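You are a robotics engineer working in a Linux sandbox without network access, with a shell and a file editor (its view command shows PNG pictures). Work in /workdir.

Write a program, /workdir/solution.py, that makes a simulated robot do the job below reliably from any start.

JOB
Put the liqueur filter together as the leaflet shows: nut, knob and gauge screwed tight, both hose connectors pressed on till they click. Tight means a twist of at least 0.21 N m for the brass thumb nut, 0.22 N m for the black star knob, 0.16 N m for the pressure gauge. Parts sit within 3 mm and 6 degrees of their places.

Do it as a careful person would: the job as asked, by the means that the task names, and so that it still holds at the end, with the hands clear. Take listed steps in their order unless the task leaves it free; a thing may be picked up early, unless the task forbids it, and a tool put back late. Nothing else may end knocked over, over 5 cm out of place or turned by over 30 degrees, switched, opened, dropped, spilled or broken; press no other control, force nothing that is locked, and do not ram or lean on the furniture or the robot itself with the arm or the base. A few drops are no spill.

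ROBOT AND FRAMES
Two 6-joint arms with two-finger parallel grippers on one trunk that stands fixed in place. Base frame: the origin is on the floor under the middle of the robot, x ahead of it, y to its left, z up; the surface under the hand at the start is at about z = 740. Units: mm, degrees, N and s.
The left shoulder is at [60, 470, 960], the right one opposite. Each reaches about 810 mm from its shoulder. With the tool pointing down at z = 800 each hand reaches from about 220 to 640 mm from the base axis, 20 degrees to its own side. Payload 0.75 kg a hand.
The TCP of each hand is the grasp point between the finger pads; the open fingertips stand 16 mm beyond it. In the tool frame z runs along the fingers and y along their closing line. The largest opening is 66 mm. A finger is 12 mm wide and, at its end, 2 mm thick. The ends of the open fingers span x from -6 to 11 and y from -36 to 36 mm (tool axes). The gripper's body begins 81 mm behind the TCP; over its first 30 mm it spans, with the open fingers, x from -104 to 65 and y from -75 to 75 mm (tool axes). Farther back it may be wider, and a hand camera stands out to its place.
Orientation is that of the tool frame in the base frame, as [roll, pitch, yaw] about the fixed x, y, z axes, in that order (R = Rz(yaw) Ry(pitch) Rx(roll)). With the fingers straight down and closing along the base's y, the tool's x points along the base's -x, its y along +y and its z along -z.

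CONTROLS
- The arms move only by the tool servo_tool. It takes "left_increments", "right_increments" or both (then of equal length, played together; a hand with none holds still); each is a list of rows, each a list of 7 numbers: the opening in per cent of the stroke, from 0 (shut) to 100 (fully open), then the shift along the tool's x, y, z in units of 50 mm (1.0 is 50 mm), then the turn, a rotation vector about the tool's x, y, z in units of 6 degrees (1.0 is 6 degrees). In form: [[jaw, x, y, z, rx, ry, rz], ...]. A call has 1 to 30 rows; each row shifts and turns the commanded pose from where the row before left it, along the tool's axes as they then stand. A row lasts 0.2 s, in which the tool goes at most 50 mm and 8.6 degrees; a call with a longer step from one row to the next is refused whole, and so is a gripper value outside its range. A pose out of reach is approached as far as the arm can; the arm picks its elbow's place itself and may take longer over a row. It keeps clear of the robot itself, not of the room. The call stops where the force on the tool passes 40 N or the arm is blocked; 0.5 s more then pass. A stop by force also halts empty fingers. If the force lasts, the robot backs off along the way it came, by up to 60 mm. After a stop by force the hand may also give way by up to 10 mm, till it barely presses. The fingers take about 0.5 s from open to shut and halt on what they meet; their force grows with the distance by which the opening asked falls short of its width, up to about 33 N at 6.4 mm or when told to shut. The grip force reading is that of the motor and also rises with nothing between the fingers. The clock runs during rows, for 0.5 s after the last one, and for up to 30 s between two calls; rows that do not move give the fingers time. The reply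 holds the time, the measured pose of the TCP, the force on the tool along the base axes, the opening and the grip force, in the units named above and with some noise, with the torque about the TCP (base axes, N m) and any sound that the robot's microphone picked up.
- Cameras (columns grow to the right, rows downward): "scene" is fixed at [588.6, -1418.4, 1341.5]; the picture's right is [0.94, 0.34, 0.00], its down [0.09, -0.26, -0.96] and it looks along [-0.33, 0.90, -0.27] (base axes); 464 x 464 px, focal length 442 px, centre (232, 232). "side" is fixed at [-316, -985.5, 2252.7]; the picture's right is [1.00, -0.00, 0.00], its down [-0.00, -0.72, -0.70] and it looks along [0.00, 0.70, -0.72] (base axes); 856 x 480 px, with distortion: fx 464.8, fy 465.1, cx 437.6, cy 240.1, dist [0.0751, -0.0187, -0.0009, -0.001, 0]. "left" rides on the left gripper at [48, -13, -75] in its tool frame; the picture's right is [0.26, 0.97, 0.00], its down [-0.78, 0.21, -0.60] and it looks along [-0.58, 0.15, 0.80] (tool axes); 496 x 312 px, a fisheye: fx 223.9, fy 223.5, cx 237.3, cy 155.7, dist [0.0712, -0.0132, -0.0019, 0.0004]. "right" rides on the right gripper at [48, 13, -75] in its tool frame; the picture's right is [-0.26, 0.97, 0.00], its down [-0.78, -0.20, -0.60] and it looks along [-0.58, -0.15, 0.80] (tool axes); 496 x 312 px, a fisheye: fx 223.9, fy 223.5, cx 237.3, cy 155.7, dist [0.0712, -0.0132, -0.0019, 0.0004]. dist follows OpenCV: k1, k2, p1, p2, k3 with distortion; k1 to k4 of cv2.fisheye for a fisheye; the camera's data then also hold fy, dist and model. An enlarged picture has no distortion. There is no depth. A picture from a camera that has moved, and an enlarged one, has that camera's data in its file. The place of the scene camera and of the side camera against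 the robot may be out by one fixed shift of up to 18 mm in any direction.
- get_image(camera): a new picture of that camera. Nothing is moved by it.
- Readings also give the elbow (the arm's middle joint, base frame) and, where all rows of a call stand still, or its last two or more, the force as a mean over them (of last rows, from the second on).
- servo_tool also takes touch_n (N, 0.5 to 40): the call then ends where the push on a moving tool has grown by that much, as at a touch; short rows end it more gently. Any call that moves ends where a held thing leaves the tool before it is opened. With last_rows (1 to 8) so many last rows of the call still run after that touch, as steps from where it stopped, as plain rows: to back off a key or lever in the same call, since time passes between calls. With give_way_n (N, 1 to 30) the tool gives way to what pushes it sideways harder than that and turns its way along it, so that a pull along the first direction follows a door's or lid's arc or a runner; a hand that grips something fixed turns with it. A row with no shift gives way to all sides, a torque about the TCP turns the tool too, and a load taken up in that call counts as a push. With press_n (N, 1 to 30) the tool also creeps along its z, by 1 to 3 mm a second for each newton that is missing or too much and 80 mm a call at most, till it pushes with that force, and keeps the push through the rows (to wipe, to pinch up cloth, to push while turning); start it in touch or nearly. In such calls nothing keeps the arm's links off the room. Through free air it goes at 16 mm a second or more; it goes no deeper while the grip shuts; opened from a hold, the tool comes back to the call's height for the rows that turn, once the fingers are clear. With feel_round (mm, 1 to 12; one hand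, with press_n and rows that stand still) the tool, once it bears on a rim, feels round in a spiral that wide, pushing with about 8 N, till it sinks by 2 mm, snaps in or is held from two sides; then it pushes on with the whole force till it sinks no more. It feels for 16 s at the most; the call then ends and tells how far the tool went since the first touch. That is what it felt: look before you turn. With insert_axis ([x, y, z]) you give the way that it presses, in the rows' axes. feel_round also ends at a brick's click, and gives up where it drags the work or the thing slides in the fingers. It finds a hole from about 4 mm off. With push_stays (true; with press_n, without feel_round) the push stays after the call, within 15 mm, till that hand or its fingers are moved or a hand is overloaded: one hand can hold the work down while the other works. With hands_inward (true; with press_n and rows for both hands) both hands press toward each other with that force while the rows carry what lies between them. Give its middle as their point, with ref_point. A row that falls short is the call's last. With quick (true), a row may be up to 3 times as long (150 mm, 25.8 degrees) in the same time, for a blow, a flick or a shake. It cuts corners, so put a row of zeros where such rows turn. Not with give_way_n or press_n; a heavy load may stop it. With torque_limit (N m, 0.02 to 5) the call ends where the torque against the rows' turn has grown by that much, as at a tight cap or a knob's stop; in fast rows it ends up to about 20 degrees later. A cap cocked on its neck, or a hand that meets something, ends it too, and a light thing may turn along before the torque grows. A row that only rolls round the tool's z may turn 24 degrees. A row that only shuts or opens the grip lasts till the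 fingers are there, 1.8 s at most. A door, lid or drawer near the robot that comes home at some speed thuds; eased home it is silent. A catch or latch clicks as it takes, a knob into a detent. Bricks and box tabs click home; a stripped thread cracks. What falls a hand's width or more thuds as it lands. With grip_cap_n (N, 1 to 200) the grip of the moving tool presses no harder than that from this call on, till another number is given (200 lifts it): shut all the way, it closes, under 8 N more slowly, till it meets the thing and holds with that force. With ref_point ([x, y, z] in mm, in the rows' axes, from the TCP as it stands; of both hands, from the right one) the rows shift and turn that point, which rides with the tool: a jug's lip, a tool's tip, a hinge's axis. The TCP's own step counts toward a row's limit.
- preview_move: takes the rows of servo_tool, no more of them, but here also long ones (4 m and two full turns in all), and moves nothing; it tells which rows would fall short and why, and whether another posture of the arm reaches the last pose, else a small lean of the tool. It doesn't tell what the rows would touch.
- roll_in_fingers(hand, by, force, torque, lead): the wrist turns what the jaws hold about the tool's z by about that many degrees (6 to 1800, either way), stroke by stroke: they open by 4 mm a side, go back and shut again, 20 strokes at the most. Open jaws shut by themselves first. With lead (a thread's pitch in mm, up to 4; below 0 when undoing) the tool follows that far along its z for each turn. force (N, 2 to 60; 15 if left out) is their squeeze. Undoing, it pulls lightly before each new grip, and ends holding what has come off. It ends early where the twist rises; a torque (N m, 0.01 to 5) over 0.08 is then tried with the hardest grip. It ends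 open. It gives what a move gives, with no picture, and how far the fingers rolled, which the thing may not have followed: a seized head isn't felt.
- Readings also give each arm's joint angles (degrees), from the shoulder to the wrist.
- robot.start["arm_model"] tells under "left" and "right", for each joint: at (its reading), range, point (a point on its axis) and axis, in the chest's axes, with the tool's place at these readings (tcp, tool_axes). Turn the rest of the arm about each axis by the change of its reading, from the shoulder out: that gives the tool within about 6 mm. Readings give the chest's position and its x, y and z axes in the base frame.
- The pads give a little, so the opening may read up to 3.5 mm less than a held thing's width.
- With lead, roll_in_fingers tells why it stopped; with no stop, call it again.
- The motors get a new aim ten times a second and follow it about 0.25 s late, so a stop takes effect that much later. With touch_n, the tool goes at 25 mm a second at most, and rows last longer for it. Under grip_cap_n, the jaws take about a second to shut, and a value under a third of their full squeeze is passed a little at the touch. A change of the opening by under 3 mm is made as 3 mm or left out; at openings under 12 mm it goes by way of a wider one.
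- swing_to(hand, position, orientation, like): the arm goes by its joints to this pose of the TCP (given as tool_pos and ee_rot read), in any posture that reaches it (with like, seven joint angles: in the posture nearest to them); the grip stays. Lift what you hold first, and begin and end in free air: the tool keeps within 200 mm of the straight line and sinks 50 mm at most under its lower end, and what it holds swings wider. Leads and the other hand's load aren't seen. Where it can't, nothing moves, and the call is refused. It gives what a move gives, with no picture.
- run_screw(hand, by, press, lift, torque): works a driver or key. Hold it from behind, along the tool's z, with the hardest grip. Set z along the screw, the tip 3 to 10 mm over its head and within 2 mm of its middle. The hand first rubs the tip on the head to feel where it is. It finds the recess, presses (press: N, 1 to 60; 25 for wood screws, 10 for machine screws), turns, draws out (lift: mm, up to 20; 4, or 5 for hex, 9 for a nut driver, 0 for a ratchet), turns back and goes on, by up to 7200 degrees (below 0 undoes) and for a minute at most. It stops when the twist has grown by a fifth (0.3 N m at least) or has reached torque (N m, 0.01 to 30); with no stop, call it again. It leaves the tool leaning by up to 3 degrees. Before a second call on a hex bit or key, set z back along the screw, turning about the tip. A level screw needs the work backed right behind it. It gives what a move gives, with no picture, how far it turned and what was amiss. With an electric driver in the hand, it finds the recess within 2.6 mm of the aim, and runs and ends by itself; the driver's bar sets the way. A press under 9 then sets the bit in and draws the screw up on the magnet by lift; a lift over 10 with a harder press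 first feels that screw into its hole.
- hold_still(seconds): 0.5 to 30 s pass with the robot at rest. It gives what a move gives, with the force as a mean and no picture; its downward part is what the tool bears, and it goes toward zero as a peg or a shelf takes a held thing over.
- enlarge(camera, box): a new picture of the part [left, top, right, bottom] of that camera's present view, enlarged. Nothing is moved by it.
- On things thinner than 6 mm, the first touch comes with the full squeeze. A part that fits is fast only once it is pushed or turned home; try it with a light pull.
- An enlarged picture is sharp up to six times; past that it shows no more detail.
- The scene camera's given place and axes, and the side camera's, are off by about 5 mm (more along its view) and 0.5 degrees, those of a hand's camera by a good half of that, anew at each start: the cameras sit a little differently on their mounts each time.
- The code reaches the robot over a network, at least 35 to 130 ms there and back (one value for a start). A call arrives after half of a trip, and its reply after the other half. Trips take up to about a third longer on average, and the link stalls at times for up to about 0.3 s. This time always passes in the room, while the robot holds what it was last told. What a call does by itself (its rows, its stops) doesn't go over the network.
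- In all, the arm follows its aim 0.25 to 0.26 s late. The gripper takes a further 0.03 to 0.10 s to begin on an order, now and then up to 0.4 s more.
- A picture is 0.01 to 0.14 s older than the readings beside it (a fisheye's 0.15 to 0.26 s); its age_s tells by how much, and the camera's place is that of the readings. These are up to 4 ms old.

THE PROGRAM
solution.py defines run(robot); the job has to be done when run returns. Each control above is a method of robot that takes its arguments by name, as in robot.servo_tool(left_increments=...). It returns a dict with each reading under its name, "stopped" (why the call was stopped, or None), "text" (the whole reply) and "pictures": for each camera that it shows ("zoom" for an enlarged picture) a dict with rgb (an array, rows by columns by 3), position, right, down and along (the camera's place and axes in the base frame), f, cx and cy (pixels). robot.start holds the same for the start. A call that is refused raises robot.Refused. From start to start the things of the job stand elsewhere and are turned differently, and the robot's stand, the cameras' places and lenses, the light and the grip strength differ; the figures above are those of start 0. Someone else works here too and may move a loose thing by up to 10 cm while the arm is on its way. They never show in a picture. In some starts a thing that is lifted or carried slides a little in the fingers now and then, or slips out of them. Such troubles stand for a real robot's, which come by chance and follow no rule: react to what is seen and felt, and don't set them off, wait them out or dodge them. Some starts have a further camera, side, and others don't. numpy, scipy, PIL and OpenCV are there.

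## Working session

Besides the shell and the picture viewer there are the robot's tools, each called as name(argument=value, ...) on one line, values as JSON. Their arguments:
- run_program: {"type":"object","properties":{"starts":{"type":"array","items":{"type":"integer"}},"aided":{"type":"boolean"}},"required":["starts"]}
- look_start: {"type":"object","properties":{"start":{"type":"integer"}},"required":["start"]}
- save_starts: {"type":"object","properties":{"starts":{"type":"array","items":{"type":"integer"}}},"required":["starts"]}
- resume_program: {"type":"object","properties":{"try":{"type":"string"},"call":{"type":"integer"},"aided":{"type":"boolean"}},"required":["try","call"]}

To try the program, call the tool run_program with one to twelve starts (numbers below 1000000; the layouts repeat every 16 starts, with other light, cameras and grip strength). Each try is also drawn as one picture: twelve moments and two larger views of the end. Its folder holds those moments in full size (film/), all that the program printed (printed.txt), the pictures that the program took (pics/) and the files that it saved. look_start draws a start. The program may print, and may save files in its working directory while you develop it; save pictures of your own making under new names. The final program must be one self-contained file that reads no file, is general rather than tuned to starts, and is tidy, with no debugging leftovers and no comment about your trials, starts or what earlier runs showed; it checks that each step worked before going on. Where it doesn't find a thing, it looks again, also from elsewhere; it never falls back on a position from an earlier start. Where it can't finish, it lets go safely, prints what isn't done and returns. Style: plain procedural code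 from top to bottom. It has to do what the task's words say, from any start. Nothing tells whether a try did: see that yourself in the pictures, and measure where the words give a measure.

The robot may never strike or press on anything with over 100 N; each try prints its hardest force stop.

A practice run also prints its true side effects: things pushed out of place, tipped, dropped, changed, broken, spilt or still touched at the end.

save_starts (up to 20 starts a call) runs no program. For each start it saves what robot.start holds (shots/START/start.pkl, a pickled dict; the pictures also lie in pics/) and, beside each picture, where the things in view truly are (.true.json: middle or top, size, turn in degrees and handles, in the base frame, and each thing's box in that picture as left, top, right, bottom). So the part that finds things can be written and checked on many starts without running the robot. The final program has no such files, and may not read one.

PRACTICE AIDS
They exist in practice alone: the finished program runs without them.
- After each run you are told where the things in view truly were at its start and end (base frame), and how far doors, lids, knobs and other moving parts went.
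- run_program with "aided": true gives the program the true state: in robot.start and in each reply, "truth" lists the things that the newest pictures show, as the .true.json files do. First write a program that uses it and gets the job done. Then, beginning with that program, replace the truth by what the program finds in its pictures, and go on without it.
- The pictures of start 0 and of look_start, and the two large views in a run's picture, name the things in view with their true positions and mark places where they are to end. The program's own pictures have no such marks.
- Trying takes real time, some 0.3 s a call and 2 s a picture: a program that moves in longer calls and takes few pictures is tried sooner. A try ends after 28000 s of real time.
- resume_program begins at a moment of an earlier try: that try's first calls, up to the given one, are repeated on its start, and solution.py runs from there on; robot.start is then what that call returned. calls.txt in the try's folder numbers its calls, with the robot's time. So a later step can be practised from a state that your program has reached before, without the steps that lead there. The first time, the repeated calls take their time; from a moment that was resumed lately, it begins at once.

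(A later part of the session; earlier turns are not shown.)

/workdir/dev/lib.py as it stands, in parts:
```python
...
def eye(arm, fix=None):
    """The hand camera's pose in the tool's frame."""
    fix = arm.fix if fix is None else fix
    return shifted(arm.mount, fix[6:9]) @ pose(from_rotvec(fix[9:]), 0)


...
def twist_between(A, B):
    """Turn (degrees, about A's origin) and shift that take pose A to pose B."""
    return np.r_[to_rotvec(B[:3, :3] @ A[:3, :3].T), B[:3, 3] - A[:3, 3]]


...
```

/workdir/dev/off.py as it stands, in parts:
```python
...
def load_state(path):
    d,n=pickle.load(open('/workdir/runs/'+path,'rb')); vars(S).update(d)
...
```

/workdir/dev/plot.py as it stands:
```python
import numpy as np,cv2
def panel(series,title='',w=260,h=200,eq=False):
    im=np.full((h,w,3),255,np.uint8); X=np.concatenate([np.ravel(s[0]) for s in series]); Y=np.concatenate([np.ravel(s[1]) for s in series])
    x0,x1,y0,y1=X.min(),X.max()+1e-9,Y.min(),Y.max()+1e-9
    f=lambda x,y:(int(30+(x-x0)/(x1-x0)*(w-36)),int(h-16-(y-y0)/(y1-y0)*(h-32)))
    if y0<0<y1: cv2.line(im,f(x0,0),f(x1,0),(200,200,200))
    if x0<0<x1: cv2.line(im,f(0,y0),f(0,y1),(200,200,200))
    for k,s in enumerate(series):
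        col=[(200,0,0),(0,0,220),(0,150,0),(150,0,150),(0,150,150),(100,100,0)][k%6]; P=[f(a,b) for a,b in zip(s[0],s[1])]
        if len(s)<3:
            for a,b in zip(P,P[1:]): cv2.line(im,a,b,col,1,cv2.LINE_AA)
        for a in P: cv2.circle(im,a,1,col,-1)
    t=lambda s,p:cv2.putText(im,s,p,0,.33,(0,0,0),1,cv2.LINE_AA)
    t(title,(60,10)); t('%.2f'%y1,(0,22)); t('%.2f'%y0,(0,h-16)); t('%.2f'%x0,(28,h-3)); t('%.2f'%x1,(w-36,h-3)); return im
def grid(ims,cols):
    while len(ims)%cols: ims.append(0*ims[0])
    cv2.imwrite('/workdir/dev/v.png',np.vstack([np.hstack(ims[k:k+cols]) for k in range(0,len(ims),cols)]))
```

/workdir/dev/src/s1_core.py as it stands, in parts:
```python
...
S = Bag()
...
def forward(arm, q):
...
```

```bash
cd /workdir; grep -v "^\[" runs/025_start35/log.txt | cut -c1-170 | sed -e "s/{'stops so far.*//" | grep -E "PLAN|REGRIP|TURN|SEEN|TOTAL|feel|bear|heard|^H |creep<thread|STATE|turn r2" | head -120; grep TRUE runs/025_start35/log.txt | cut -c1-110 | uniq | tail -50
```

```text
STATE sv call 91
PLAN red hose connector right lean 50.0 z11.0 open 42 cost 7.4 stop None
PLAN red hose connector right lean -55.0 z14.0 open 42 cost 10.5 stop None
  116 149s r creep<thread_on<put_on r11 P[-65.3 -27.7  32.4] F[-1.  0.  1.] Tz0.02 w20.5 row 11 (right hand): the force on the tool change 
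H 32.013659797229934
REGRIP right 0
SEEN [-66.16 -27.95  33.04] 0.13297474584613847
  129 165s r bear r5 T[-64.8 -28.6  70.9] F[1. 3. 6.] Tz-0.00 w9.6  
  131 167s r bear r5 T[-64.8 -28.6  70.7] F[ 0. -2.  7.] Tz0.04 w9.6  
  133 169s r bear r6 T[-64.9 -28.6  69.9] F[-0.  2. 12.] Tz0.02 w9.6  
  135 171s r bear r6 T[-64.6 -28.6  68.6] F[-0. -2. 17.] Tz-0.02 w9.6  
  137 173s r bear r6 T[-65.7 -28.9  64.9] F[ 1.  3. 17.] Tz0.08 w9.6  {'heard': 'snap'}
  139 174s r bear r6 T[-65.3 -28.5  64.5] F[ 1. -2. 23.] Tz-0.02 w9.6  
  141 176s r bear r6 T[-64.7 -28.7  63.9] F[-0.  2. 25.] Tz0.06 w9.6  
  143 178s r bear r6 T[-64.8 -28.8  63.2] F[ 2. -2. 27.] Tz-0.06 w9.6  
  145 180s r bear r6 T[-64.8 -28.5  63.1] F[-2.  2. 27.] Tz0.06 w9.6  
  147 183s r bear<relax r12 T[-65.  -28.4  62.5] F[ 4. -2.  1.] Tz-0.06 w9.6  
  148 186s r bear<relax r10 T[-65.  -27.6  62.7] F[-4.  3.  0.] Tz0.03 w9.6  
  149 188s r bear<relax r11 T[-65.1 -28.5  62.6] F[ 4. -4.  0.] Tz-0.05 w9.6  
  150 191s r bear<relax r11 T[-65.  -27.9  62.7] F[-4.  4.  1.] Tz0.08 w9.6  
PLAN blue hose connector right lean 55.0 z11.0 open 42 cost 7.7 stop None
  171 219s r creep<thread_on<put_on r11 P[ 66.2 -27.3  33.4] F[-1. -0.  2.] Tz-0.08 w20.5 row 10 (right hand): the force on the tool change 
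  172 237s r feel_for_hole<thread_on<put_on r3 P[ 67.  -27.3  28.2] F[-2. -1.  9.] Tz0.06 w20.5  {'the right tool went since the first touch': [0.3, 0.2, -4.1]}
  173 239s r bear<relax<feel_for_hole r9 P[ 67.1 -26.8  28.2] F[-10. -10.   0.] Tz-0.06 w20.5  
  174 242s r bear<relax<feel_for_hole r9 P[ 66.3 -26.8  28.9] F[5. 7. 1.] Tz-0.00 w20.5  
  175 244s r bear<relax<feel_for_hole r8 P[ 66.9 -26.7  28.1] F[-4. -8. -2.] Tz-0.02 w20.5  
  176 246s r bear<relax<feel_for_hole r10 P[ 66.2 -26.5  28.8] F[4. 8. 5.] Tz0.04 w20.5  
H 27.980457731645856
REGRIP right 20
SEEN [ 66.36 -28.85  28.83] 1.849713558749646
  188 259s r bear r7 T[ 65.2 -31.9  68.4] F[3. 3. 6.] Tz-0.03 w9.6  
  190 261s r bear r5 T[ 65.3 -31.9  68.3] F[ 2. -1. 12.] Tz0.04 w9.6  
  192 263s r bear r7 T[ 65.4 -31.5  68.3] F[-4. -0. 12.] Tz0.00 w9.6  
  194 265s r bear r8 T[ 65.2 -31.8  68.3] F[ 2.  1. 15.] Tz0.02 w9.6  
  196 267s r bear r6 T[ 64.9 -31.7  65.1] F[-0.  2. 19.] Tz0.00 w9.6  {'heard': 'snap'}
  198 269s r bear r6 T[ 64.9 -31.9  65. ] F[ 1. -1. 22.] Tz0.01 w9.6  
  200 271s r bear r7 T[ 65.  -32.   64.9] F[ 0.  3. 26.] Tz0.07 w9.6  
  202 273s r bear r6 T[ 65.5 -32.2  64.6] F[-1. -3. 27.] Tz-0.03 w9.6  
  204 274s r bear r6 T[ 65.3 -32.   64.7] F[-1.  1. 27.] Tz0.07 w9.6  
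  206 278s r bear<relax r17 T[ 65.5 -32.1  64.3] F[ 1. -4.  2.] Tz-0.13 w9.6  
  207 281s r bear<relax r11 T[ 65.5 -31.1  64.4] F[-4.  2.  1.] Tz0.07 w9.6  
  208 284s r bear<relax r12 T[ 65.4 -32.2  64.4] F[ 3. -4. -0.] Tz-0.11 w9.6  
  209 287s r bear<relax r12 T[ 65.3 -31.3  64.4] F[-3.  3.  4.] Tz0.08 w9.6  
PLAN pressure gauge right lean 45.0 z23.0 open 60 cost 6.1 stop None
  237 322s r creep<thread_on<put_on r9 P[65.5 31.8 29.6] F[-5. -3.  1.] Tz0.16 w38.3  
H 28.602678595208317
STATE gauge call 241
TURN left 34 621.0 678.0
SEEN [65.87 31.88 29.98] 0.2495216868268837
TOTAL 56.4465243032879 [-0.07  0.08  0.05]
TOTAL 112.07157989281939 [0.07 0.25 0.07]
TOTAL 169.05964913396122 [0.02 0.16 0.08]
TOTAL 225.81053443265705 [0.07 0.13 0.05]
TOTAL 283.16434472891444 [0.03 0.11 0.01]
TOTAL 339.9237773492529 [0.04 0.08 0.05]
TOTAL 396.23247680312295 [0.03 0.29 0.08]
TOTAL 453.1915746760891 [0.   0.06 0.08]
TOTAL 510.4656343469825 [-0.02  0.18  0.12]
TOTAL 567.4043780572016 [-0.17  0.06  0.07]
TOTAL 625.2187929884279 [-0.1  -0.13  0.08]
TOTAL 682.1043848843495 [0.05 0.23 0.07]
TOTAL 738.5914033142816 [0.08 0.17 0.04]
TOTAL 795.9447051228121 [-0.08 -0.06  0.03]
TOTAL 853.6461729914124 [-0.07 -0.08  0.08]
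TOTAL 910.9023018236622 [-0.14 -0.07  0.08]
TOTAL 967.1223709518753 [0.04 0.17 0.04]
TOTAL 1024.6544511334816 [-0.18 -0.23  0.1 ]
TOTAL 1070.798590028789 [-0.02 -0.01 -0.35]
  423 579s l turn r2 T[66.2 36.6 58.7] F[-5.  2.  2.] Tz-0.13 w38.3  
  424 580s l turn r2 T[66.4 36.7 58.7] F[-5.  3.  1.] Tz-0.08 w38.3  
  425 581s l turn r2 T[66.6 36.8 58.6] F[-6.  4.  3.] Tz-0.13 w38.3  
  426 582s l turn r2 T[66.9 36.9 58.5] F[-6.  4.  3.] Tz-0.28 w38.3  
  427 583s l turn r2 T[67.1 36.5 58.4] F[-7.  4.  1.] Tz-0.40 w38.3  
TRUE red hose connector [-65.5 -28.   33.5] tilt 0 yaw -1.0 base [469.0, -63.0, 819.0] 11.0
TRUE red hose connector [-66.5 -27.8  33.5] tilt 0 yaw -1.0 base [469.0, -63.0, 819.0] 11.0
TRUE red hose connector [-66.5 -27.8  33.5] tilt 1 yaw -1.0 base [469.0, -63.0, 819.0] 11.0
TRUE red hose connector [-66.5 -27.8  32.5] tilt 1 yaw -1.0 base [469.0, -63.0, 819.0] 11.0
TRUE red hose connector [-66.5 -27.8  31.5] tilt 1 yaw -1.0 base [469.0, -63.0, 819.0] 11.0
TRUE red hose connector [-66.5 -27.8  30.5] tilt 1 yaw -1.0 base [469.0, -63.0, 819.0] 11.0
TRUE red hose connector [-66.7 -28.8  26.5] tilt 2 yaw 0.0 base [469.0, -63.0, 819.0] 11.0
TRUE red hose connector [-66.5 -27.8  26.5] tilt 1 yaw 0.0 base [469.0, -63.0, 819.0] 11.0
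TRUE red hose connector [-66.5 -27.8  26.5] tilt 0 yaw 0.0 base [469.0, -63.0, 819.0] 11.0
TRUE red hose connector [-66.7 -28.8  26.5] tilt 5 yaw 0.0 base [469.0, -64.0, 819.0] 11.0
TRUE blue hose connector [ 65.9 -28.1  29.5] tilt 2 yaw -87.0 base [469.0, -64.0, 819.0] 11.0
TRUE blue hose connector [ 66.  -27.1  29.5] tilt 1 yaw -87.0 base [469.0, -64.0, 819.0] 11.0
TRUE blue hose connector [ 65.1 -26.9  26.5] tilt 2 yaw -86.0 base [469.0, -64.0, 819.0] 11.0
TRUE blue hose connector [ 66.  -27.1  26.5] tilt 1 yaw -86.0 base [469.0, -64.0, 819.0] 11.0
TRUE blue hose connector [ 66.  -27.1  26.5] tilt 0 yaw -86.0 base [469.0, -64.0, 819.0] 11.0
TRUE blue hose connector [ 66.  -27.1  26.5] tilt 1 yaw -87.0 base [469.0, -64.0, 819.0] 11.0
TRUE pressure gauge [65.5 33.1 31. ] tilt 0 yaw -75.0 base [469.0, -64.0, 819.0] 11.0
TRUE pressure gauge [65.5 33.1 30. ] tilt 0 yaw -131.0 base [469.0, -64.0, 819.0] 11.0
TRUE pressure gauge [65.5 33.1 30. ] tilt 0 yaw 173.0 base [469.0, -64.0, 819.0] 11.0
TRUE pressure gauge [65.3 32.1 30. ] tilt 0 yaw 117.0 base [469.0, -63.0, 819.0] 11.0
TRUE pressure gauge [65.5 33.1 30. ] tilt 0 yaw 60.0 base [469.0, -64.0, 819.0] 11.0
TRUE pressure gauge [65.3 32.1 29. ] tilt 0 yaw 3.0 base [469.0, -63.0, 819.0] 11.0
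TRUE pressure gauge [65.3 32.1 29. ] tilt 0 yaw -54.0 base [469.0, -63.0, 819.0] 11.0
TRUE pressure gauge [65.3 32.1 29. ] tilt 0 yaw -110.0 base [469.0, -63.0, 819.0] 11.0
TRUE pressure gauge [65.5 33.1 29. ] tilt 0 yaw -168.0 base [469.0, -64.0, 819.0] 11.0
TRUE pressure gauge [65.3 32.1 28. ] tilt 0 yaw 135.0 base [469.0, -63.0, 819.0] 11.0
TRUE pressure gauge [65.3 32.1 28. ] tilt 0 yaw 78.0 base [469.0, -63.0, 819.0] 11.0
TRUE pressure gauge [65.3 32.1 28. ] tilt 0 yaw 20.0 base [469.0, -63.0, 819.0] 11.0
TRUE pressure gauge [65.5 33.1 28. ] tilt 0 yaw -37.0 base [469.0, -64.0, 819.0] 11.0
TRUE pressure gauge [65.3 32.1 28. ] tilt 0 yaw -94.0 base [469.0, -63.0, 819.0] 11.0
TRUE pressure gauge [65.3 32.1 27. ] tilt 0 yaw -152.0 base [469.0, -63.0, 819.0] 11.0
TRUE pressure gauge [65.3 32.1 27. ] tilt 0 yaw 151.0 base [469.0, -63.0, 819.0] 11.0
TRUE pressure gauge [65.3 32.1 27. ] tilt 0 yaw 93.0 base [469.0, -63.0, 819.0] 11.0
TRUE pressure gauge [65.3 32.1 27. ] tilt 0 yaw 37.0 base [469.0, -63.0, 819.0] 11.0
TRUE pressure gauge [65.3 32.1 26. ] tilt 0 yaw -21.0 base [469.0, -63.0, 819.0] 11.0
TRUE pressure gauge [65.3 32.1 26. ] tilt 0 yaw -67.0 base [469.0, -63.0, 819.0] 11.0
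TRUE pressure gauge [65.3 32.1 26. ] tilt 0 yaw -75.0 base [469.0, -63.0, 819.0] 11.0
```

```bash
cd /workdir; cat dev/e4.py; cat dev/src/s3_vision.py
```

```text
from off import *
from plot import *
load_state('018_start32/state_sv.pkl'); arm=S.arms[1]
def jac(arm,q):
    T=forward(arm,q); return np.array([twist_between(T,forward(arm,q+1e-3*np.eye(6)[j]))*1e3 for j in range(6)])  # per degree
ims=[[None]*6 for _ in range(6)]
for c,s in enumerate((32,33)):
  J=pickle.load(open(f'/workdir/runs/019_start{s}/joints.pkl','rb'))
  for k,a in enumerate((19,61,103)):
    seg=J[a:a+42]; L=np.array([j['aims'][-1]-j['q'] for j in seg])
    tau=np.array([-(jac(arm,j['q'])@np.r_[j['T'],j['F']/1000*57.3]) for j in seg])
    for i in range(6):
        p=np.polyfit(L[:,i],tau[:,i],1); ims[i][3*c+k]=panel([(L[:,i],tau[:,i],0)],f'q{i+1} K{p[0]:.2f} r{np.corrcoef(L[:,i],tau[:,i])[0,1]:.2f}',250,170)
grid(sum(ims,[]),6)
# ---------------------------------------------------------------- pictures

def project(pic, points):
    """Pixels of points given in the camera's frame."""
    x, y, z = points[..., 0], points[..., 1], points[..., 2]
    if pic.dist is None:
        scale = 1 / np.maximum(z, 1e-3)
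    else:
        r = np.hypot(x, y) + 1e-9
        t = np.arctan2(r, z)
        scale = t * np.polyval([*pic.dist[::-1], 1], t * t) / r
    return np.stack([pic.cx + pic.f * x * scale, pic.cy + pic.fy * y * scale], -1)


def pixels(pic, points):
    return project(pic, carry(inverse(pic.T), points))


def rays(pic, uv):
    """Directions, in the base frame, in which pixels look."""
    a = (np.asarray(uv, float) - [pic.cx, pic.cy]) / [pic.f, pic.fy]
    r = np.linalg.norm(a, axis=-1, keepdims=True) + 1e-9
    if pic.dist is None:
        t = np.arctan(r)
    else:
        t = r.copy()
        for _ in range(6):
            t = r / np.polyval([*pic.dist[::-1], 1], t * t)
    return np.concatenate([a / r * np.sin(t), np.cos(t)], -1) @ pic.T[:3, :3].T


def on_level(pic, uv, z):
    d = rays(pic, uv)
    return pic.T[:3, 3] + d * (z - pic.T[2, 3]) / np.minimum(d[..., 2:], -1e-3)


def lens_of(data):
    return Bag(f=data["f"], fy=data.get("fy", data["f"]), cx=data["cx"], cy=data["cy"], size=np.array(data["rgb"].shape[1::-1]),
               dist=np.array(data["dist"]) if data.get("model") == "fisheye" else None)


def eye(arm, fix=None):
    """The hand camera's pose in the tool's frame."""
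    fix = arm.fix if fix is None else fix
    return shifted(arm.mount, fix[6:9]) @ pose(from_rotvec(fix[9:]), 0)


def aimed_lens(arm, T):
    """The hand camera as it would be with the tool at T."""
    return Bag(**vars(arm.lens), T=T @ eye(arm))


def develop(arm, data):
    pic = lens_of(data)
    pic.arm, pic.rgb, pic.width, pic.tone = arm, data["rgb"], arm.width, None
    pic.q = backward(arm, camera_pose(data) @ inverse(arm.mount))
    pic.tool = forward(arm, pic.q + arm.fix[:6])
    pic.T = pic.tool @ eye(arm)
    pic.soft = 16 * np.sqrt(cv2.GaussianBlur(pic.rgb.astype(np.float32), (0, 0), 0.8) + 6)
    pic.covered = finger_mask(pic)
    return pic


def photo(arm):
    return develop(arm, S.robot.get_image(camera=arm.name)["pictures"][arm.name])


def closeup(arm, points, margin=6):
    """An enlarged picture that takes in the given points."""
    uv = pixels(aimed_lens(arm, tool(arm)), points)
    size = arm.lens.size
    low, high = np.clip(uv.min(0) - margin, 0, size), np.clip(uv.max(0) + margin, 0, size)
    half = np.clip((high - low).max() / 2, 40, 130)
    middle = np.clip((low + high) / 2, half, size - half)
    box = [int(v) for v in (*(middle - half), *(middle + half))]
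    return develop(arm, S.robot.enlarge(camera=arm.name, box=box)["pictures"]["zoom"])


def finger_hulls(width):
    """Corner points of the convex pieces of both fingers, in the tool's frame."""
    return [[[x, side * (width / 2 + y), z] for x0, x1, y0, y1, z in piece for x in (x0, x1) for y in (y0, y1)]
            for side in (1, -1) for piece in FINGER]


def finger_mask(pic):
    mask = np.zeros(pic.rgb.shape[:2], np.uint8)
    share = np.linspace(0, 1, 9)[:, None, None, None]
    for hull in np.array(finger_hulls(pic.width)):
        points = carry(inverse(eye(pic.arm)), (hull[:, None] * share + hull[None] * (1 - share)).reshape(-1, 3))
        uv = np.clip(project(pic, points[points[:, 2] > 8]), -3000, 3000)
        cv2.fillConvexPoly(mask, cv2.convexHull(uv.astype(np.int32)), 1)
    reach = int(pic.f * 0.035)
    dark = cv2.GaussianBlur(pic.rgb.max(2), (0, 0), 1.0) < 70
    mask = (cv2.dilate(mask, np.ones((2 * reach + 1,) * 2, np.uint8)) & dark) | cv2.erode(mask, np.ones((reach,) * 2, np.uint8))
    if pic.dist is not None:
        v, u = np.indices(mask.shape)
        mask |= np.hypot(u - pic.cx, v - pic.cy) > 250
    return cv2.dilate(mask, np.ones((7, 7), np.uint8)) > 0


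def in_sight(pic, uv):
    ok = (uv > 3).all(-1) & (uv < pic.size - 3).all(-1)
    at = np.where(ok[..., None], uv, 0).astype(int)
    return ok & ~pic.covered[at[..., 1], at[..., 0]]


def look_up(image, uv):
    uv = (uv - 0.5).astype(np.float32)
    return cv2.remap(image, uv[..., 0], uv[..., 1], cv2.INTER_LINEAR, borderMode=cv2.BORDER_REPLICATE)


# ---------------------------------------------------------------- fitting shapes to edges

def shape_of(rims=(), walls=(), lines=(), solids=(), block=None):
    """Rims (x, y, z, radius), round walls (x, y, z0, z1, r0, r1) and lines give edges; solids and a block hide them."""
    points, tangents = [np.zeros((0, 3))], [np.zeros((0, 3))]
    for x, y, z, r in rims:
        a = np.linspace(0, 2 * np.pi, int(10 + 2 * r), endpoint=False)
        points.append(np.c_[x + r * np.cos(a), y + r * np.sin(a), 0 * a + z])
        tangents.append(np.c_[-np.sin(a), np.cos(a), 0 * a])
    for a, b in np.array(lines, float).reshape(-1, 2, 3):
        count = int(3 + np.linalg.norm(b - a) / 7)
        points.append(a + (np.arange(count)[:, None] + 0.5) / count * (b - a))
        tangents.append(np.tile(unit(b - a), (count, 1)))
    strips = [(x, y, z0 + t * (z1 - z0), r0 + t * (r1 - r0), (r1 - r0) / (z1 - z0), side)
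              for x, y, z0, z1, r0, r1 in walls for count in [int(3 + (z1 - z0) / 3)]
              for t in (np.arange(count) + 0.5) / count for side in (1, -1)]
    return Bag(points=np.vstack(points), tangents=np.vstack(tangents), strips=np.array(strips).reshape(-1, 6),
               solids=list(solids), block=block)


def hidden(shape, points, viewpoint):
    d = viewpoint - points
    d[abs(d) < 1e-6] = 1e-6
    out = np.zeros(len(points), bool)
    flat = d[:, 0] ** 2 + d[:, 1] ** 2
    for x, y, z0, z1, r in shape.solids:
        px, py = points[:, 0] - x, points[:, 1] - y
        b = px * d[:, 0] + py * d[:, 1]
        square = b * b - flat * (px * px + py * py - (r - 0.25) ** 2)
        root = np.sqrt(np.maximum(square, 0))
        t0, t1 = (z0 + 0.25 - points[:, 2]) / d[:, 2], (z1 - 0.25 - points[:, 2]) / d[:, 2]
        enter = np.maximum(np.maximum((-b - root) / flat, np.minimum(t0, t1)), 0)
        out |= (square > 0) & (np.minimum(np.minimum((root - b) / flat, np.maximum(t0, t1)), 1) > enter)
    if shape.block is not None:
        t0, t1 = (np.add(shape.block[0], 0.3) - points) / d, (np.subtract(shape.block[1], 0.3) - points) / d
        out |= np.minimum(np.maximum(t0, t1).min(1), 1) > np.maximum(np.minimum(t0, t1).max(1), 0)
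    return out


def outline(pic, shape, T, screens=()):
    """The edge points of a shape at T that the picture can show, their pixels and the edges' normals."""
    viewpoint = carry(inverse(T), pic.T[:3, 3])
    x, y, z, r, slope, side = shape.strips.T
    cosine = (r + slope * (viewpoint[2] - z)) / (np.hypot(viewpoint[0] - x, viewpoint[1] - y) + 1e-6)
    a = np.arctan2(viewpoint[1] - y, viewpoint[0] - x) + side * np.arccos(np.clip(cosine, -1, 1))
    seen = abs(cosine) < 0.97
    points = np.vstack([shape.points, np.c_[x + r * np.cos(a), y + r * np.sin(a), z][seen]])
    tangents = np.vstack([shape.tangents, np.c_[slope * np.cos(a), slope * np.sin(a), 0 * a + 1][seen]])
    keep = ~hidden(shape, points, viewpoint)
    points, tangents = carry(T, points[keep]), tangents[keep] @ T[:3, :3].T
    uv = pixels(pic, points)
    keep = in_sight(pic, uv)
    for other, place in screens:
        keep &= ~hidden(other, carry(inverse(place), points), carry(inverse(place), pic.T[:3, 3]))
    along = pixels(pic, points[keep] + 0.1 * tangents[keep]) - uv[keep]
    return points[keep], uv[keep], along[:, ::-1] * [1, -1] / (np.linalg.norm(along, axis=1, keepdims=True) + 1e-9)


def nearest_edges(pic, uv, normals, span):
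    """How far along each normal the best edge lies, and how much it can be trusted."""
    s = np.arange(-span - 1, span + 1.01, 0.5)
    line = uv[:, None] + s[:, None] * normals[:, None]
    across = 1.3 * (normals[:, ::-1] * [1, -1])[:, None]
    profile = (look_up(pic.soft, line - across) + look_up(pic.soft, line) + look_up(pic.soft, line + across)) / 3
    slope = np.linalg.norm(profile[:, 2:] - profile[:, :-2], axis=2)
    inner, s = slope[:, 1:-1], s[2:-2]
    merit = ((inner >= slope[:, :-2]) & (inner > slope[:, 2:])) * np.minimum(inner, 22) * np.exp(-(s / span) ** 2)
    k, best = np.arange(len(uv)), merit.argmax(1)
    before, peak, after = slope[k, best], slope[k, best + 1], slope[k, best + 2]
    offset = s[best] + 0.25 * (before - after) / np.minimum(before - 2 * peak + after, -1e-6)
    return offset, (merit.max(1) > 0) * np.clip((peak - 2.0) / 6, 0, 1)


def twist_between(A, B):
    """Turn (degrees, about A's origin) and shift that take pose A to pose B."""
    return np.r_[to_rotvec(B[:3, :3] @ A[:3, :3].T), B[:3, 3] - A[:3, 3]]


def fit(pics, shape, T, spans, doubt, screens=(), anchor=None):
    """Pulls a shape onto the edges of pictures, searching spans millimetres wide.

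    doubt says by how much (degrees about, millimetres along the base axes) it may leave the anchor pose."""
    anchor = T if anchor is None else anchor
    prior = np.diag(1 / np.array(doubt, float) ** 2)
    result = Bag(T=T, score=0.0, count=0, info=0 * prior)
    for span in spans:
        found = []
        for pic in pics:
            points, uv, normals = outline(pic, shape, T, screens)
            if len(points) > 5:
                reach = float(np.clip(span * pic.f / np.linalg.norm(T[:3, 3] - pic.T[:3, 3]), 2.0, 30.0))
                offset, trust = nearest_edges(pic, uv, normals, reach)
                found.append((pic, carry(inverse(T), points), uv + offset[:, None] * normals, normals, trust, reach))
        if not found:
            return result
        for _ in range(2):
            info, pull, good = 0 * prior, np.zeros(6), []
            for pic, local, edge, normals, trust, reach in found:
                points = carry(T, local)
                uv = pixels(pic, points + 0.05 * np.eye(4, 3)[:, None])
                miss = ((edge - uv[3]) * normals).sum(1)
                G = ((uv[:3] - uv[3]) * normals).sum(2).T / 0.05
                J = np.c_[np.radians(np.cross(points - T[:3, 3], G)), G]
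                soft = max(0.25 * reach, 0.6)
                weight = trust / (1 + (miss / soft) ** 2) / (2.5 * soft) ** 2
                info, pull = info + J.T @ (J * weight[:, None]), pull + J.T @ (weight * miss)
                good.append(trust * np.exp(-(miss / (1.5 * soft)) ** 2))
            step = np.linalg.solve(info + prior, pull + prior @ twist_between(T, anchor))
            T = pose(from_rotvec(step[:3]) @ T[:3, :3], T[:3, 3] + step[3:])
        good = np.concatenate(good)
        result = Bag(T=T, score=float(good.mean()), count=len(good), info=info)
    return result
```

```bash
cd /workdir/dev; cat > e5.py <<'EOF'
from off import *
from plot import *
def jac(arm,q):
    T=forward(arm,q); return np.array([twist_between(T,forward(arm,q+1e-3*np.eye(6)[j]))*1e3 for j in range(6)])
ims=[]
for s in (32,35):
  load_state(f'025_start{s}/state_sv.pkl')
  J=pickle.load(open(f'/workdir/runs/025_start{s}/joints.pkl','rb'))
  D=[]
  for a,b in zip(J,J[1:]):
    if b['chain'].startswith('bear') and not b['stop'] and a['chain'].startswith('bear') and a['arm']==b['arm']:
        arm=S.arms[b['arm']=='right']
        tau=[-(jac(arm,j['q'])@np.r_[j['T'],j['F']/1000*57.3]) for j in (a,b)]
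        D.append((b['aims'][-1]-b['q']-(b['a0']-b['q0']),tau[1]-tau[0]))
  D=np.array(D)
  for i in range(6):
    x,y=D[:,0,i],D[:,1,i]
    ims.append(panel([(x,y,0)],f'q{i+1} K{(x@y)/(x@x):.2f} r{np.corrcoef(x,y)[0,1]:.2f}',250,200))
grid(ims,6)
EOF
python3 e5.py
```

```text
(no output)
```

View /workdir/dev/v.png

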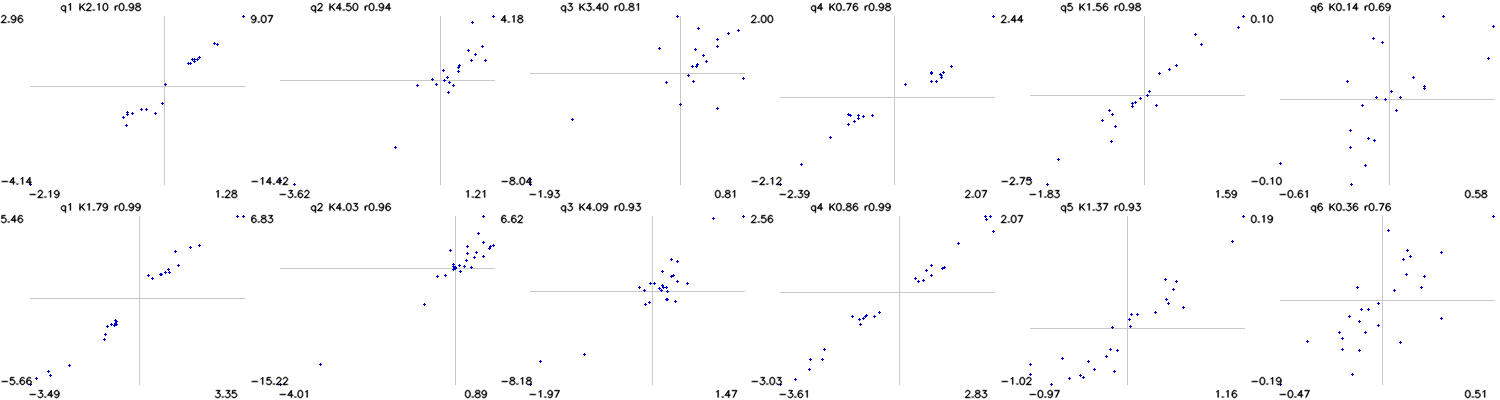

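```bash
cd /workdir/dev; cat sub.py; cat build.py mk.sh; cat off.py
```

```text
def sub(p,*pairs):
    p='/workdir/dev/'+p; s=open(p).read()
    for a,b in pairs:
        assert a in s,a
        s=s.replace(a,b)
    open(p,'w').write(s)
def between(p,a,b,new):
    p='/workdir/dev/'+p; s=open(p).read(); i=s.index(a); j=s.index(b,i) if b else len(s)
    open(p,'w').write(s[:i]+new+s[j:])
import glob,sys
src=''.join(open(f).read()+'\n\n' for f in sorted(glob.glob('/workdir/dev/src/s*.py'))).rstrip()+'\n'
if len(sys.argv)>1: src+='\n\n'+open('/workdir/dev/devhooks.py').read()+'\n\n'+open(sys.argv[1]).read()
open('/workdir/solution.py','w').write(src)
open('/workdir/dev/lib.py','w').write(''.join(open(f).read()+'\n\n' for f in sorted(glob.glob('/workdir/dev/src/s*.py'))))
#!/bin/bash
cd /workdir; cat dev/t_common.py $1 > /tmp/t.py; python3 dev/build.py /tmp/t.py; python3 -m py_compile solution.py
import pickle,sys,numpy as np,cv2
import lib
from lib import *
np.set_printoptions(suppress=True,precision=2,linewidth=200)
def restore(arms):
    S.arms=[Bag(**a) for a in arms]; S.stack=0.; S.bell_on=False
def unslim(d):
    p=Bag(**d); p.tone=None; p.arm=[a for a in S.arms if a.name==d['arm']][0]
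    p.soft=16*np.sqrt(cv2.GaussianBlur(p.rgb.astype(np.float32),(0,0),0.8)+6); p.covered=finger_mask(p); return p
def big(p,s=2,gain=1): return cv2.resize(np.clip(p.rgb*float(gain),0,255).astype(np.uint8),None,fx=s,fy=s,interpolation=cv2.INTER_CUBIC)
def dots(im,uv,s=2,col=(0,255,0),r=1.):
    for u in np.atleast_2d(uv):
        if abs(u).max()<5000: cv2.circle(im,(int((u[0]*s-.5)*16),int((u[1]*s-.5)*16)),int(r*16),col,-1,cv2.LINE_AA,4)
def show(ims,cols=3,f='/workdir/dev/v.png'):
    H=max(i.shape[0] for i in ims); W=max(i.shape[1] for i in ims); M=np.zeros((H*((len(ims)+cols-1)//cols),W*min(cols,len(ims)),3),np.uint8)
    for k,i in enumerate(ims): M[H*(k//cols):H*(k//cols)+i.shape[0],W*(k%cols):W*(k%cols)+i.shape[1]]=i
    cv2.imwrite(f,M[...,::-1])
def load_state(path):
    d,n=pickle.load(open('/workdir/runs/'+path,'rb')); vars(S).update(d)
def kept(f):
    d=pickle.load(open(f,'rb')); p=Bag(**d); p.tone=None; a=[a for a in S.arms if a.name==d['arm']][0] if hasattr(S,'arms') else Bag(name=d['arm'],side=1 if d['arm']=='left' else -1,tint=np.ones(3))
    p.arm=Bag(**dict(vars(a),fix=d['fix'],mount=d['mount']))
    lib.touch_up(p) if hasattr(lib,'touch_up') else None
    if not hasattr(p,'soft'): p.soft=16*np.sqrt(cv2.GaussianBlur(p.rgb.astype(np.float32),(0,0),0.8)+6); p.covered=finger_mask(p)
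    return p
def load_sv(path):
    D=pickle.load(open(path,'rb')); S.arms=[Bag(**a) for a in D['arms']]; S.stack=0.; S.bell_on=False; S.base=D['base']; S.boards=[]; S.parts=list_parts()
    for a in S.arms:
        if not hasattr(a,'seat'): a.seat=np.zeros(3)
    return D
def crop(p,T,part,size=230,r=42,col=(0,255,0),gain=1.):
    c=middle_of(part,T); r=max(r,part.kind.bulk[-1][1]*.65); uv=pixels(p,c); h=r*p.f/carry(inverse(p.T),c)[2]; s=size/(2*h)
    M=np.array([[s,0,-(uv[0]-h)*s+(s-1)/2],[0,s,-(uv[1]-h)*s+(s-1)/2]]); im=cv2.warpAffine(np.clip(p.rgb*gain,0,255).astype(np.uint8),M,(size,size),flags=cv2.INTER_CUBIC)
    if col: dots(im,(outline(p,part.kind.shape,T)[1]-uv+h)*s,1,col,.8)
    return im
def true_pose(D,part,k=0):
    B=[t for t in D['truth'].values() if t['name']=='filter base'][0]; M=S.base@inverse(base_pose(*B['centre'][:2],B['yaw']))
    t=[t for t in D['truth'].values() if t['name']==part.name][k]
    return upright(carry(M,t['centre'])-UP*part.kind.bulk[-1][1]/2),t.get('tilt',0)
def load_o(f):
    d=pickle.load(open(f,'rb')); a=Bag(**d['arm']); S.arms=[a]; S.base=d['base']; S.boards=d['boards']; S.stack=d['stack']; S.bell_on=d['bell']; S.parts=list_parts()
    for p,T in zip(S.parts,d['parts']): p.T=T
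    p=unslim(dict(d['pic'],rgb=cv2.imdecode(d['pic']['rgb'],1)))
    return p,d
def which(d):
    if d['held']: return S.parts[d['held'][0]]
    return min([p for p in S.parts if p.T is not None],key=lambda p:length(middle_of(p)-middle_of(p,d['T'])))
```

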